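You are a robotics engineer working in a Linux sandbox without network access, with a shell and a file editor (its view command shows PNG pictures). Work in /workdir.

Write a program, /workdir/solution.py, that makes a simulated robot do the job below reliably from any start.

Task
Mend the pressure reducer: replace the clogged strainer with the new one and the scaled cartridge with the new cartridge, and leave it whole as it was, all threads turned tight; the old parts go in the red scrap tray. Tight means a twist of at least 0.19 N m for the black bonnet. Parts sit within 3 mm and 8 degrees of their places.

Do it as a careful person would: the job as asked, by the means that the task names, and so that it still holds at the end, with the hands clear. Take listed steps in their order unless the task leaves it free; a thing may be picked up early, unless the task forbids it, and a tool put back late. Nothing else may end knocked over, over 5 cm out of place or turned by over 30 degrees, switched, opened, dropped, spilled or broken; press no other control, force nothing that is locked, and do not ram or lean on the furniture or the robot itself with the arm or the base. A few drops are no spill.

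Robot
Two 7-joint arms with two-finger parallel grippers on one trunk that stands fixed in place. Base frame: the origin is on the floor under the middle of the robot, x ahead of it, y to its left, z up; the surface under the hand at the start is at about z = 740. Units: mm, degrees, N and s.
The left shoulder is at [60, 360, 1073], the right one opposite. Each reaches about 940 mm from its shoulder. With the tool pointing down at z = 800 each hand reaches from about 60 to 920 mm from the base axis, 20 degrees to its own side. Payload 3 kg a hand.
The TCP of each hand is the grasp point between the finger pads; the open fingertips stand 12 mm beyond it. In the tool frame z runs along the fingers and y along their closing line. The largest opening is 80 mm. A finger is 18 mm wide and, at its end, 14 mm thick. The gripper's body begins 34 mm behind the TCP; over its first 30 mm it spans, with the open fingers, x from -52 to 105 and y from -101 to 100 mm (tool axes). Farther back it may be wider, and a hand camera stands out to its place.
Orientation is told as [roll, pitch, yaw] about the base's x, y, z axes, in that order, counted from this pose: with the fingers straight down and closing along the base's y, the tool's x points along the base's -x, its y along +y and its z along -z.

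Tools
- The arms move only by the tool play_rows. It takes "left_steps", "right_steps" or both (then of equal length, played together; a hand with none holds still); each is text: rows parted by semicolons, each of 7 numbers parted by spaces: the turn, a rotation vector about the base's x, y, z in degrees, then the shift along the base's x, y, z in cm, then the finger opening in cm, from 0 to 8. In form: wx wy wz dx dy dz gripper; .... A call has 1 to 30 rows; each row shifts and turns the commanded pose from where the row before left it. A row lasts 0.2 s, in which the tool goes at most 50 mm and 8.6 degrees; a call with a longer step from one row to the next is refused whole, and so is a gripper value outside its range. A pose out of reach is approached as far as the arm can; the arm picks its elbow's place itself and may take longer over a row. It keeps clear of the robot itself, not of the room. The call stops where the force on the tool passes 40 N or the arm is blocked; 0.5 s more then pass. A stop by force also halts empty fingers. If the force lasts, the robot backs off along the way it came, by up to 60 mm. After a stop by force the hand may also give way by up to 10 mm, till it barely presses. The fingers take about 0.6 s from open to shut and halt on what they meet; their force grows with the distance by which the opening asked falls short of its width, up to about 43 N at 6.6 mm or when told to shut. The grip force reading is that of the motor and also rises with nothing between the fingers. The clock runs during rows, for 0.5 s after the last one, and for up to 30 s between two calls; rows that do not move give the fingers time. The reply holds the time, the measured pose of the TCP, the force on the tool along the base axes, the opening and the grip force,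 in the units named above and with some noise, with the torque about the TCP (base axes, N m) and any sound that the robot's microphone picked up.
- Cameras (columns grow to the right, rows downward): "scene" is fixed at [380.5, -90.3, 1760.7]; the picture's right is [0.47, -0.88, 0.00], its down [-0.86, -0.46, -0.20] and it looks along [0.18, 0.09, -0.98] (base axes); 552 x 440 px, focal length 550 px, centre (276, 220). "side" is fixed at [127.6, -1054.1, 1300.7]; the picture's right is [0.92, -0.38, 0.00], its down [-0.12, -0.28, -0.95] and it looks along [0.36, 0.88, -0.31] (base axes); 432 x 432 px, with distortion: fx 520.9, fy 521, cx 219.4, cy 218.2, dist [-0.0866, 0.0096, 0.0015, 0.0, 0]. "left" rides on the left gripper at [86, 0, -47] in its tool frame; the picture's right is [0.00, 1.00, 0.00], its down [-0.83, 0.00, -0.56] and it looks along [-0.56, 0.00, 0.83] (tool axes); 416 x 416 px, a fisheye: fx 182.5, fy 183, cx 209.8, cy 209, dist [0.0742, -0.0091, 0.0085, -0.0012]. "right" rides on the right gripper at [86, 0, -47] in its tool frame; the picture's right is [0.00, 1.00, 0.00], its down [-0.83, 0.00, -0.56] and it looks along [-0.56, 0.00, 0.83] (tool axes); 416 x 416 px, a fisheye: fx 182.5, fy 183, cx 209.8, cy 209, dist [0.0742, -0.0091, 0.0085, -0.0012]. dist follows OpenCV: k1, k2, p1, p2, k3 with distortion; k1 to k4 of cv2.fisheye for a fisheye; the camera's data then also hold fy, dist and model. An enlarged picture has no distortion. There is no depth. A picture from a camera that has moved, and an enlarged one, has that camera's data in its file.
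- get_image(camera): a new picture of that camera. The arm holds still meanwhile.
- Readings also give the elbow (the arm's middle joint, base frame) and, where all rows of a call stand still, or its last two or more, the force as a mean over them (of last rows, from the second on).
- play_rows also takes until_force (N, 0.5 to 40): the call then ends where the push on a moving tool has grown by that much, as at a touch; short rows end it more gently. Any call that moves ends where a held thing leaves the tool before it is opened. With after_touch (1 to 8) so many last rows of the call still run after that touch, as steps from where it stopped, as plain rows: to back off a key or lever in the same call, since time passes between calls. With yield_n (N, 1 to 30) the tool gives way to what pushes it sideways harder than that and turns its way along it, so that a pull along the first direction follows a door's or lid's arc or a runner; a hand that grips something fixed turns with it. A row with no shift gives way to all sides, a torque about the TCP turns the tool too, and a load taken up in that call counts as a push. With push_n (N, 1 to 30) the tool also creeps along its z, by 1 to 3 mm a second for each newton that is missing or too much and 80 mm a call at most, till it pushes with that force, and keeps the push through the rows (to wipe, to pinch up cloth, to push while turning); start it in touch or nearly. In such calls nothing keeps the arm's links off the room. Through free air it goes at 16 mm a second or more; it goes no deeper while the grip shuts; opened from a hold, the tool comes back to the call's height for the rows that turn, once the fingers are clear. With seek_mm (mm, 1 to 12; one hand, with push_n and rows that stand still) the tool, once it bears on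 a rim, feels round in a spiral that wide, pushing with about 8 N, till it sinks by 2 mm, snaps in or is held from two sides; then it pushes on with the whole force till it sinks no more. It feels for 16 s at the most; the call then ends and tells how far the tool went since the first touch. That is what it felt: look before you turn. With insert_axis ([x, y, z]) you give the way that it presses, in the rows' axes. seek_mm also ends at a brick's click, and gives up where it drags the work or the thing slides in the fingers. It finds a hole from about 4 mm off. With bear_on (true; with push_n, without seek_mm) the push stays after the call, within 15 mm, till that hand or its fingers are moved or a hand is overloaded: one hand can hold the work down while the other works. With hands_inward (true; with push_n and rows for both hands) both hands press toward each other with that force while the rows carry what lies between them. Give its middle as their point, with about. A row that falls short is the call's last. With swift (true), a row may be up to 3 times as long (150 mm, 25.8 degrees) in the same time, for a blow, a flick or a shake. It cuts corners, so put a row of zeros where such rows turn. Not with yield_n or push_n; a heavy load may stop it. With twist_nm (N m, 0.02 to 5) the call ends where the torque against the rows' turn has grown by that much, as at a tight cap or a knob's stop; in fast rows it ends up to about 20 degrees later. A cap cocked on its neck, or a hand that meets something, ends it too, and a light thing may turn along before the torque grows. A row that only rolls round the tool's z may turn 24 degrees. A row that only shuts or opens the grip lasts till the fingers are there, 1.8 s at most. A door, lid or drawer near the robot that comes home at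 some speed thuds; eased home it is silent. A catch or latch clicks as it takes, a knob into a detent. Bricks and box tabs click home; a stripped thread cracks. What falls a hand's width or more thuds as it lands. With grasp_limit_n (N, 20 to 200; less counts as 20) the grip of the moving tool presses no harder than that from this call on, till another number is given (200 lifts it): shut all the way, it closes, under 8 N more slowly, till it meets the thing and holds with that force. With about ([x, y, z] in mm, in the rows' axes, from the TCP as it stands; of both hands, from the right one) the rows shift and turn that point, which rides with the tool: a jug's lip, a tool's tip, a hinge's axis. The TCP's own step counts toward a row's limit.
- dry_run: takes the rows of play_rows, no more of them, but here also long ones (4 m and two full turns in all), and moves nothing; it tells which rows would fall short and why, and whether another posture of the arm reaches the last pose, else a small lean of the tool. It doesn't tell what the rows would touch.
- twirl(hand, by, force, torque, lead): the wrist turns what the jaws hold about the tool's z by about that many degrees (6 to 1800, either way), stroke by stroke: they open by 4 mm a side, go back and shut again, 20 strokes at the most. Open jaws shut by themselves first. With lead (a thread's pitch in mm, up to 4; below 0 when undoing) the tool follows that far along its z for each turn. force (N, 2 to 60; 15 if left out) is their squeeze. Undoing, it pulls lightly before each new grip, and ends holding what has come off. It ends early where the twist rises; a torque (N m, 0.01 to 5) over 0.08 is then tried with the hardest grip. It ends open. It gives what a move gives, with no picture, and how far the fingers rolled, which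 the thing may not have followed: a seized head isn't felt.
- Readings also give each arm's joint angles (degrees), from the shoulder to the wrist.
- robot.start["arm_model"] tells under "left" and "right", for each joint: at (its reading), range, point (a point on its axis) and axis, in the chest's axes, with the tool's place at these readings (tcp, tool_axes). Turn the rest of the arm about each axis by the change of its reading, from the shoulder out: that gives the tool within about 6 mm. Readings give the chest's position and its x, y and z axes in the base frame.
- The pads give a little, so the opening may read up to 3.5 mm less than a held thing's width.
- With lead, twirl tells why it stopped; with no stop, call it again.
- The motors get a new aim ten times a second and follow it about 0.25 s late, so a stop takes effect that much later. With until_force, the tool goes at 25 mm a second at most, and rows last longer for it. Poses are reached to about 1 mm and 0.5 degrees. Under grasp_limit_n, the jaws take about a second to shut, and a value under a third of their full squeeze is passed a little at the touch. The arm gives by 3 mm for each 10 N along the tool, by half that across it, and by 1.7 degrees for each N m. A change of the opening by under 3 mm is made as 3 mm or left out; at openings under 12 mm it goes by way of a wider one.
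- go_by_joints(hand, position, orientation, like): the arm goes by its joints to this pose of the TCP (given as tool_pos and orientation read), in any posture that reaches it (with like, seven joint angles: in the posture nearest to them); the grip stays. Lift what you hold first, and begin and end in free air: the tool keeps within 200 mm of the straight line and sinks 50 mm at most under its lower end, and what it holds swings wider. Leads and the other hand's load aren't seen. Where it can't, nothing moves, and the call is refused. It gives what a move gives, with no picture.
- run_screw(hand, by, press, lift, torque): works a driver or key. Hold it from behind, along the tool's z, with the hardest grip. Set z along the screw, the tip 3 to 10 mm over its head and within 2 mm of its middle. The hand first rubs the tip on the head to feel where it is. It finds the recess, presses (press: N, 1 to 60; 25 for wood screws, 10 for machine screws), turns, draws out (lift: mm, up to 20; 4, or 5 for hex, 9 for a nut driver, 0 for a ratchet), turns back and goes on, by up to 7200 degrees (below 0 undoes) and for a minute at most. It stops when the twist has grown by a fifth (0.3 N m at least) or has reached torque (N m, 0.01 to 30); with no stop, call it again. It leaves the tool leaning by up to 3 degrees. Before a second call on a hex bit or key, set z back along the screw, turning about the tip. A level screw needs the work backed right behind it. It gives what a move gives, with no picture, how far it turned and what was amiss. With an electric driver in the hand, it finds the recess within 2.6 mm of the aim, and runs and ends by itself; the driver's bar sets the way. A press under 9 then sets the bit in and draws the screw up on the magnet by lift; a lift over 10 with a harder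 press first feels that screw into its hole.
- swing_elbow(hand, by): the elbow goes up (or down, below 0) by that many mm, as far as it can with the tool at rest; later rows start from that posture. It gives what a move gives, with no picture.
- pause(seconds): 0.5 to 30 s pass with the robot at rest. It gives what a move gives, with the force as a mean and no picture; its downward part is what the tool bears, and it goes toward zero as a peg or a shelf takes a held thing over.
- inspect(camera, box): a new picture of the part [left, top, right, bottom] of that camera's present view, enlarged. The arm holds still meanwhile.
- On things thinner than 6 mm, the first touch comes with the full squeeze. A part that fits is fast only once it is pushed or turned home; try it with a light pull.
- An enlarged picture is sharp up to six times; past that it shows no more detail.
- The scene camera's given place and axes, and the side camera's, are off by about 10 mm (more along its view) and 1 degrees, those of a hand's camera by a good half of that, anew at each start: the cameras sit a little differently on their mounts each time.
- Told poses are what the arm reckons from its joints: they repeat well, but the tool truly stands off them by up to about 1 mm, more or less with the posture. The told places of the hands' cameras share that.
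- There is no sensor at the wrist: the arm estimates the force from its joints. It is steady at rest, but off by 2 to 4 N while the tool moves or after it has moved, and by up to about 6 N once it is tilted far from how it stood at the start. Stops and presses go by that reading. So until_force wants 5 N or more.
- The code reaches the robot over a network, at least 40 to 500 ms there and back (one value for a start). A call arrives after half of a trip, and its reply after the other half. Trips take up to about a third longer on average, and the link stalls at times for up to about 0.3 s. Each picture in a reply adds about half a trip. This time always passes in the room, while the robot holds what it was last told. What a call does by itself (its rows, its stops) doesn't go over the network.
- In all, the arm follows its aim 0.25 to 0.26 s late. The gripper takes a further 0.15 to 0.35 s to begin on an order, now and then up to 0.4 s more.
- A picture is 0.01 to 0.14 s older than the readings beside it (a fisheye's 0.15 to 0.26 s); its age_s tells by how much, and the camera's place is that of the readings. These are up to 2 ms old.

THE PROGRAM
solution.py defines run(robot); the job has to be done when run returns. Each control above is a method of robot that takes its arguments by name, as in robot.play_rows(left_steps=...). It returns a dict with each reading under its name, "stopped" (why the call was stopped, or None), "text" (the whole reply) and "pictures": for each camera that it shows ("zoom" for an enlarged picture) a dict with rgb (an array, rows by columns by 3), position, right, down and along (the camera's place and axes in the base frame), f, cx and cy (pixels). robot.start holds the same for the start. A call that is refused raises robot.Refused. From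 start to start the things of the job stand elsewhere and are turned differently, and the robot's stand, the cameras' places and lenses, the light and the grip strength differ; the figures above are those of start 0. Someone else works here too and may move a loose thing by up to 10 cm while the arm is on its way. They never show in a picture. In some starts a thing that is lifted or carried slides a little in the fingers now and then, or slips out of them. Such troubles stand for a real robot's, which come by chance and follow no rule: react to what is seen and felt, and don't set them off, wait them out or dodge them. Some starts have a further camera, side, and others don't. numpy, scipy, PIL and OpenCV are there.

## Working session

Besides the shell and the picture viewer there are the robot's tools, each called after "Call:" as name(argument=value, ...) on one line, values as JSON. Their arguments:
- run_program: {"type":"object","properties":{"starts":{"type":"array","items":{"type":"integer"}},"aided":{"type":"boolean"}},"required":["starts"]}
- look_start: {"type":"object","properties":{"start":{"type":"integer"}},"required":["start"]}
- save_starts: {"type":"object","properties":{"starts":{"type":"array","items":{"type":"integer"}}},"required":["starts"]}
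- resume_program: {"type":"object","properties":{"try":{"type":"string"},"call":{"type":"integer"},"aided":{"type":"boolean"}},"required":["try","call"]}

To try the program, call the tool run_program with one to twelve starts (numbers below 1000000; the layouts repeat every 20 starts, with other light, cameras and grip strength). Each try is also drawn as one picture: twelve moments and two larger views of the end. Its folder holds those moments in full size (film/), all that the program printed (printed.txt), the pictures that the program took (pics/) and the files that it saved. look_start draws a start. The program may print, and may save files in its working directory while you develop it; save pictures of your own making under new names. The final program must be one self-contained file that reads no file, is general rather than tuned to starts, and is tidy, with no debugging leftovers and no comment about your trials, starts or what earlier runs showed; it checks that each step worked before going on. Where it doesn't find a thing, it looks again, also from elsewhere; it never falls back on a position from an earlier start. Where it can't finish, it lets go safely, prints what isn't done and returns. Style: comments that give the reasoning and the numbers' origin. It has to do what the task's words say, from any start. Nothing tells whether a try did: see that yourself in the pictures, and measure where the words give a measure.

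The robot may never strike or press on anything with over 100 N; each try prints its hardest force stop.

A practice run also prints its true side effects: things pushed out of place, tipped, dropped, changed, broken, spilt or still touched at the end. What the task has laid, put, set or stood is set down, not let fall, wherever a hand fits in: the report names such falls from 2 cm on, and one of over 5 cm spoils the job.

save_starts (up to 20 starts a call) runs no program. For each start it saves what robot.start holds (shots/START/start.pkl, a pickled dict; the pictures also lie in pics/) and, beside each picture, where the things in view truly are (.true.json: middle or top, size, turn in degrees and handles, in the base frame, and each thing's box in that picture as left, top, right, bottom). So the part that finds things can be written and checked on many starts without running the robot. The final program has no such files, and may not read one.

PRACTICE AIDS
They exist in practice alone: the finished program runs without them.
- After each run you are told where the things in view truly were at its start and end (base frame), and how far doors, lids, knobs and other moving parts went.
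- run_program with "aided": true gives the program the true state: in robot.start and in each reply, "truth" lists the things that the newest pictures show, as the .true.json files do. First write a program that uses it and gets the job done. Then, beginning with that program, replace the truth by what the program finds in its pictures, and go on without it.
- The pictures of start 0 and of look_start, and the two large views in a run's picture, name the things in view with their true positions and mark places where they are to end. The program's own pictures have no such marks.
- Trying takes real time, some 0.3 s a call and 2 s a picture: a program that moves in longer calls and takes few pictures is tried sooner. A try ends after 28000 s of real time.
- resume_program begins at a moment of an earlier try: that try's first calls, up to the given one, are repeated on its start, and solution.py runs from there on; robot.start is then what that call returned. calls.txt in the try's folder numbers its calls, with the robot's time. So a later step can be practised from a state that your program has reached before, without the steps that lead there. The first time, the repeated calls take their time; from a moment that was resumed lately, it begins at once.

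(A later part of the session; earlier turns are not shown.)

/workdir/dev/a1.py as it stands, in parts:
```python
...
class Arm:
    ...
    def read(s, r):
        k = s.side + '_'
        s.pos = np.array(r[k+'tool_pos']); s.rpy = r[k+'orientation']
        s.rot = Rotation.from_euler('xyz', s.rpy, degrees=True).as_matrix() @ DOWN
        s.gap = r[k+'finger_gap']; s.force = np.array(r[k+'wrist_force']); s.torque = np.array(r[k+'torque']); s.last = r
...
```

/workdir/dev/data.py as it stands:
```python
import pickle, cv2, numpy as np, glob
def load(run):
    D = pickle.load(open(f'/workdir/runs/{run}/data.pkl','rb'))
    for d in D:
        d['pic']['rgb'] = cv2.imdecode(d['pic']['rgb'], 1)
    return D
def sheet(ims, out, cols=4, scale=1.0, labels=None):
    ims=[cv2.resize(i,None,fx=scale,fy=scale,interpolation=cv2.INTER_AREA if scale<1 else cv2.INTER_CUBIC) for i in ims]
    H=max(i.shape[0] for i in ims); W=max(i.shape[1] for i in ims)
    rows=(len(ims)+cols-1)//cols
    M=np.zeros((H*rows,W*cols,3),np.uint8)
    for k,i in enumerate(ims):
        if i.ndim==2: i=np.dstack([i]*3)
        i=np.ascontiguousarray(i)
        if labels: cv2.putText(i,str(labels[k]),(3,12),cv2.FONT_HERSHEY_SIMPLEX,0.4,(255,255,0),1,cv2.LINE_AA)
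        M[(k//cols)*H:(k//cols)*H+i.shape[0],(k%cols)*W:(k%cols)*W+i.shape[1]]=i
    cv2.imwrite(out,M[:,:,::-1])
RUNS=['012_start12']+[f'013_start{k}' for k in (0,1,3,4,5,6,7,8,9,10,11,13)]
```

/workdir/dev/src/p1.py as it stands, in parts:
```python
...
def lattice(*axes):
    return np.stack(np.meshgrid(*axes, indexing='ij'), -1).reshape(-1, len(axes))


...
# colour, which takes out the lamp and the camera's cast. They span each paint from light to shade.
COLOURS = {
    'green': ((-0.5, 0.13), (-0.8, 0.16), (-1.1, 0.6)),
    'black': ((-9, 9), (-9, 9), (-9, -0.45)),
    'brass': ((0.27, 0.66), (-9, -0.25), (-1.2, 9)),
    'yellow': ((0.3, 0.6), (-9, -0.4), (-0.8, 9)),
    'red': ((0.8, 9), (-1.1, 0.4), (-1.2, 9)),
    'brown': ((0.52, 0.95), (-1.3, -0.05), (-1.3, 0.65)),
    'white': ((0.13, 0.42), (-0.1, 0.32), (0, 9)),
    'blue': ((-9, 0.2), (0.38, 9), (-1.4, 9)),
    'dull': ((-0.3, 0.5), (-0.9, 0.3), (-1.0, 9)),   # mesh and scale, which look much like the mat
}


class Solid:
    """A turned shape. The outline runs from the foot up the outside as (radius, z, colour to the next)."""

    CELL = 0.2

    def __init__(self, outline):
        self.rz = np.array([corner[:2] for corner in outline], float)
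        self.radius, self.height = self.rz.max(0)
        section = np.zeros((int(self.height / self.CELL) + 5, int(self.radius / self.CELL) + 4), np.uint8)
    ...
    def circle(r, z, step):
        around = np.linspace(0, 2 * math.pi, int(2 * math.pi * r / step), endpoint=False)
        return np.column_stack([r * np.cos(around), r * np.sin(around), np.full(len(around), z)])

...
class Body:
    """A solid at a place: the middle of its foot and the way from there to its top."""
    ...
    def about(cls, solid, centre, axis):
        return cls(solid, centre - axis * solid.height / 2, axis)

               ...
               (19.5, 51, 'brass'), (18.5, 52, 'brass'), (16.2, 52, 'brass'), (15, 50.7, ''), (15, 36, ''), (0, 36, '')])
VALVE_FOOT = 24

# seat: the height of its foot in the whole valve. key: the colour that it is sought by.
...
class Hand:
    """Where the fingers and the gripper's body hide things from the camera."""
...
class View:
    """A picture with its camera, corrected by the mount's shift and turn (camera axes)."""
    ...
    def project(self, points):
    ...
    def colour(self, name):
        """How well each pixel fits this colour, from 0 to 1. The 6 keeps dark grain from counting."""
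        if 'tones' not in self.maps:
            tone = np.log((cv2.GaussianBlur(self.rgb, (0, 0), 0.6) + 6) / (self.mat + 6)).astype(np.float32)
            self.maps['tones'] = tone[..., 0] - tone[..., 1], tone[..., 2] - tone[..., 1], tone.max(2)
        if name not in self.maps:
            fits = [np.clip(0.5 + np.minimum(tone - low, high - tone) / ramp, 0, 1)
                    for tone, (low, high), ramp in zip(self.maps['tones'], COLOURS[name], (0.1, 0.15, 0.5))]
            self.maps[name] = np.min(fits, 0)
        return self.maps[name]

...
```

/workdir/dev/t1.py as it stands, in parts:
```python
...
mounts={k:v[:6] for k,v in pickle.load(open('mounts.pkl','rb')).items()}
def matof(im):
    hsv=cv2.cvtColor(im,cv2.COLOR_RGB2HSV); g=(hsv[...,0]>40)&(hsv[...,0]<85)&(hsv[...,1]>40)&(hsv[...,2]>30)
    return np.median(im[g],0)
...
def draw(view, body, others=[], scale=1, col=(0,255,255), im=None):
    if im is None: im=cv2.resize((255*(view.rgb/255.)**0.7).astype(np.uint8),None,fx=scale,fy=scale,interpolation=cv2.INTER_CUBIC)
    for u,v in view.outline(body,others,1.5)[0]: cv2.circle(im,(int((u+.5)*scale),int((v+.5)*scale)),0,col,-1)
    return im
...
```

View /tmp/a.png

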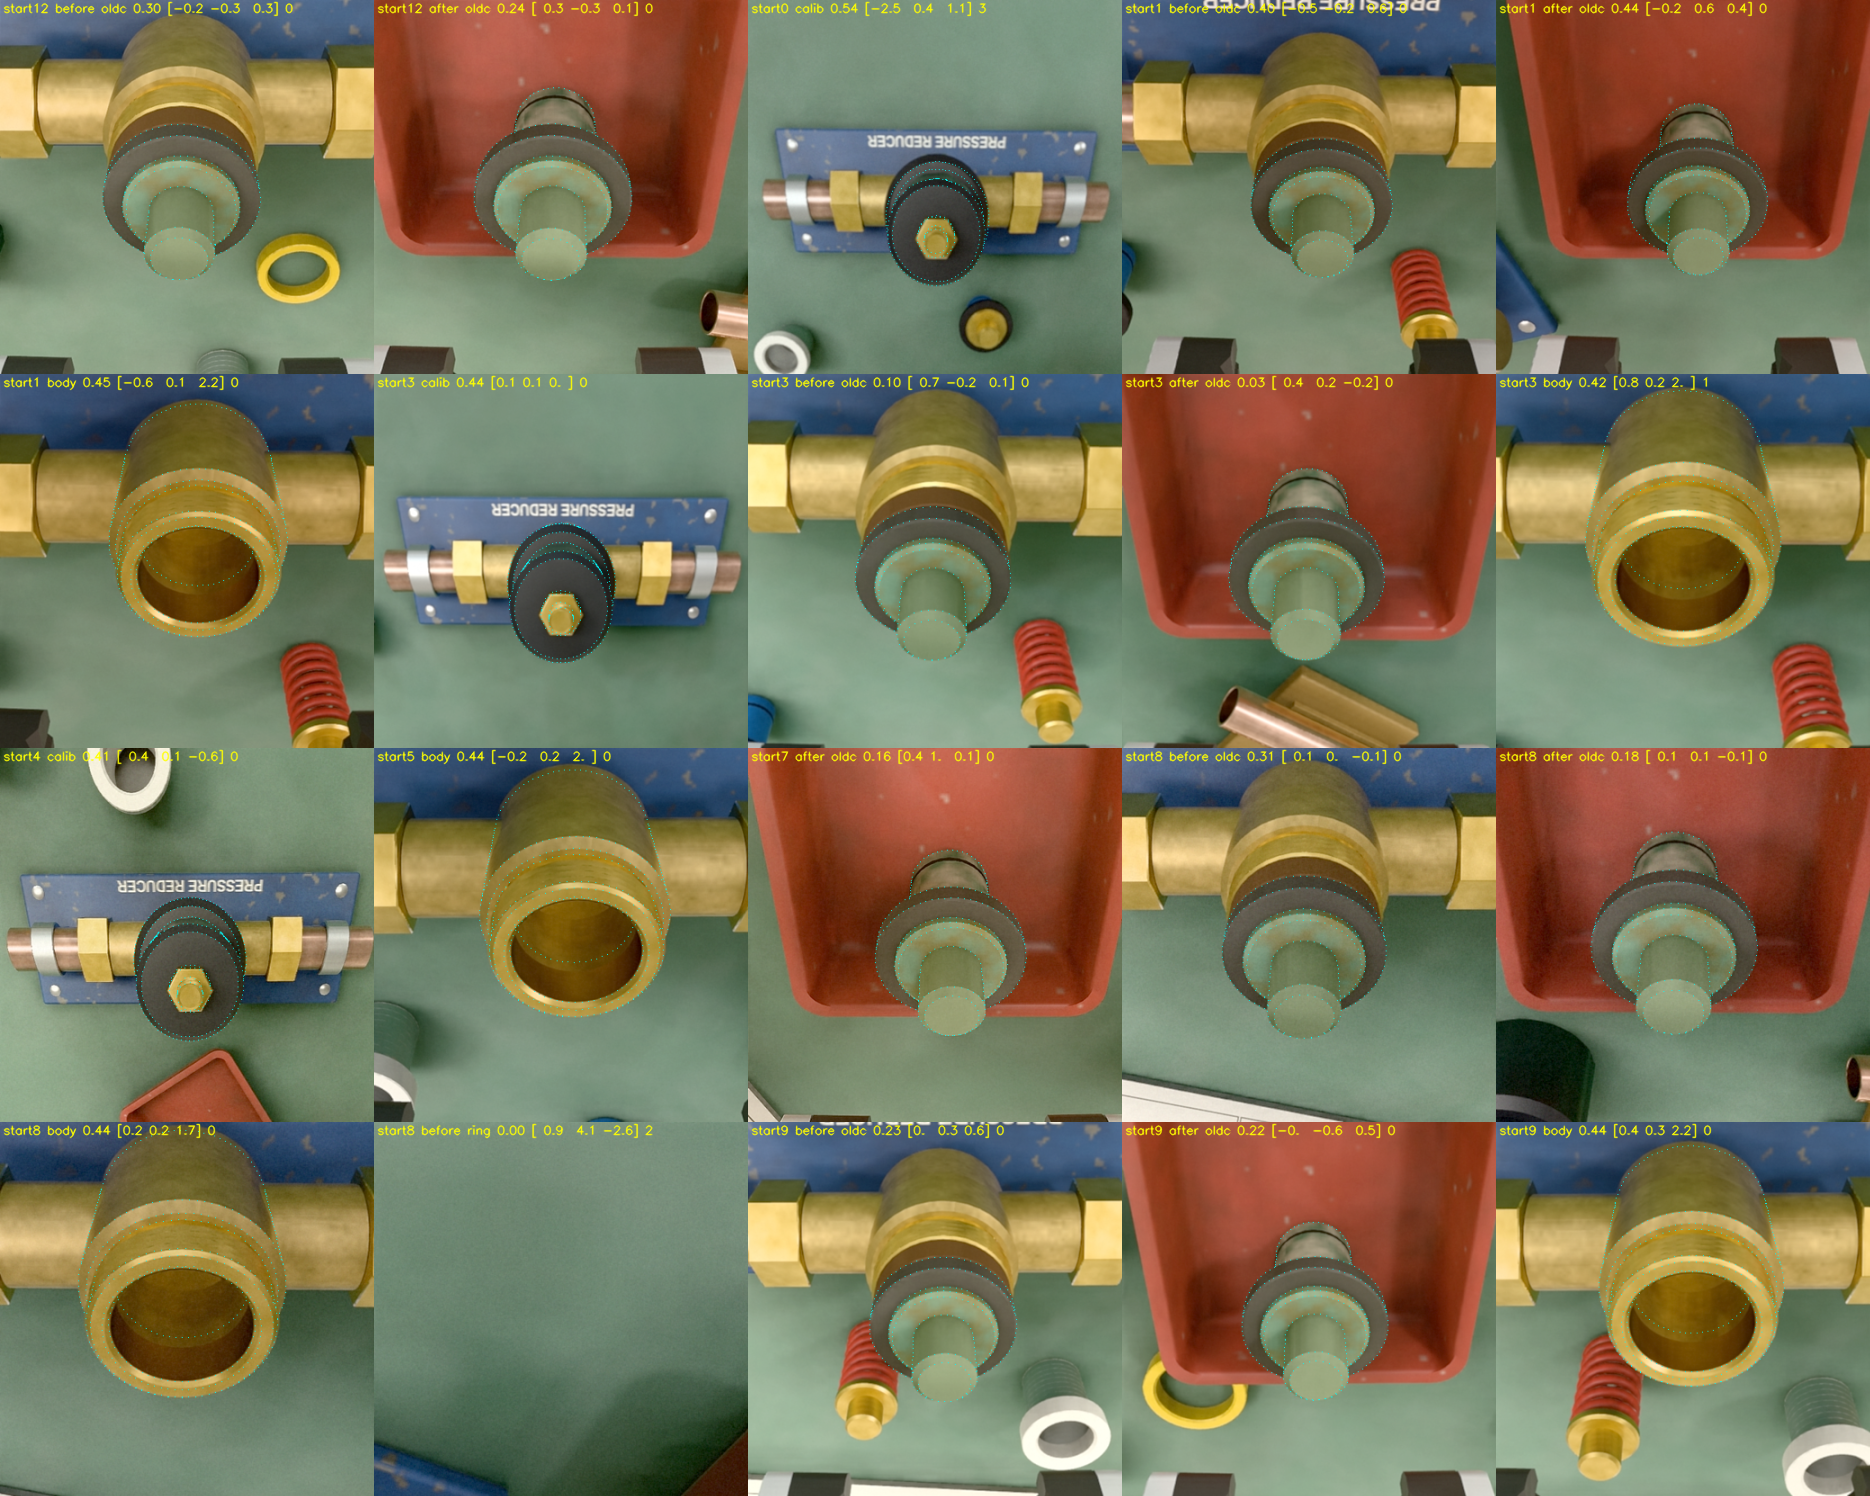

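```bash
cd /workdir/dev/src; python - <<'E'
s=open('p1.py').read()
old=s[s.index("COLOURS = {"):s.index("class Solid:")]
new='''COLOURS = {
    'green': [((-0.5, 0.13), (-0.8, 0.16), (-1.1, 0.6))],
    'black': [((-9, 9), (-9, 9), (-9, -0.55)), ((0.12, 0.5), (-0.1, 0.5), (-9, 0.1))],   # and its grey sheen
    'brass': [((0.27, 0.66), (-9, -0.25), (-1.2, 9))],
    'yellow': [((0.3, 0.6), (-9, -0.4), (-0.8, 9))],
    'red': [((0.8, 9), (-1.1, 0.4), (-1.2, 9))],
    'brown': [((0.52, 0.95), (-1.3, -0.05), (-1.3, 0.65))],
    'white': [((0.13, 0.42), (-0.1, 0.32), (0.05, 9))],
    'blue': [((-9, 0.2), (0.38, 9), (-1.4, 9))],
    'dull': [((-0.3, 0.5), (-0.9, 0.3), (-1.0, 9))],   # mesh and scale, which look much like the mat
}


'''
s=s.replace(old,new)
s=s.replace('''            fits = [np.clip(0.5 + np.minimum(tone - low, high - tone) / ramp, 0, 1)
                    for tone, (low, high), ramp in zip(self.maps['tones'], COLOURS[name], (0.1, 0.15, 0.5))]
            self.maps[name] = np.min(fits, 0)
''','''            fits = [[np.clip(0.5 + np.minimum(tone - low, high - tone) / ramp, 0, 1)
                     for tone, (low, high), ramp in zip(self.maps['tones'], ranges, (0.1, 0.15, 0.5))]
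                    for ranges in COLOURS[name]]
            self.maps[name] = np.min(fits, 1).max(0)
''')
s=s.replace("VALVE_FOOT = 24\n","""PIPES = Solid([(0, 0, ''), (11, 0, ''), (11, 39, ''), (18, 39, ''), (18, 55, ''), (14.5, 55, ''), (14.5, 139, ''),
               (18, 139, ''), (18, 155, ''), (11, 155, ''), (11, 194, ''), (0, 194, '')])
VALVE_FOOT, PIPES_HEIGHT = 22, 42
""")
open('p1.py','w').write(s)
E
cd ..; cat > t2.py <<'E'
from t1 import *
D=load('013_start9'); r='013_start9'; V=np.array(D[4]['truth']['black bonnet']['centre'][:2]); mat=matof(D[0]['pic']['rgb']); ims=[]
for d in [d for d in D if d['tag']=='calib'][:5]+[d for d in D if d['tag']=='over newc']:
    v=View(d['pic'],mounts[r],Hand(d['pos'],d['rot'],d['gap']),mat)
    im=draw(v,Body.about(PIPES,np.r_[V,740+PIPES_HEIGHT],np.array([0,1.,0])),[],1.5)
    for p in lattice([-30,30],np.arange(-90,91,5),[745])+[*V,0]: cv2.circle(im,tuple(((v.project(p)+.5)*1.5).astype(int)),1,(255,255,0),-1)
    ims.append(im)
sheet(ims,'/tmp/a.png',3)
E
python t2.py
```

```text
(no output)
```

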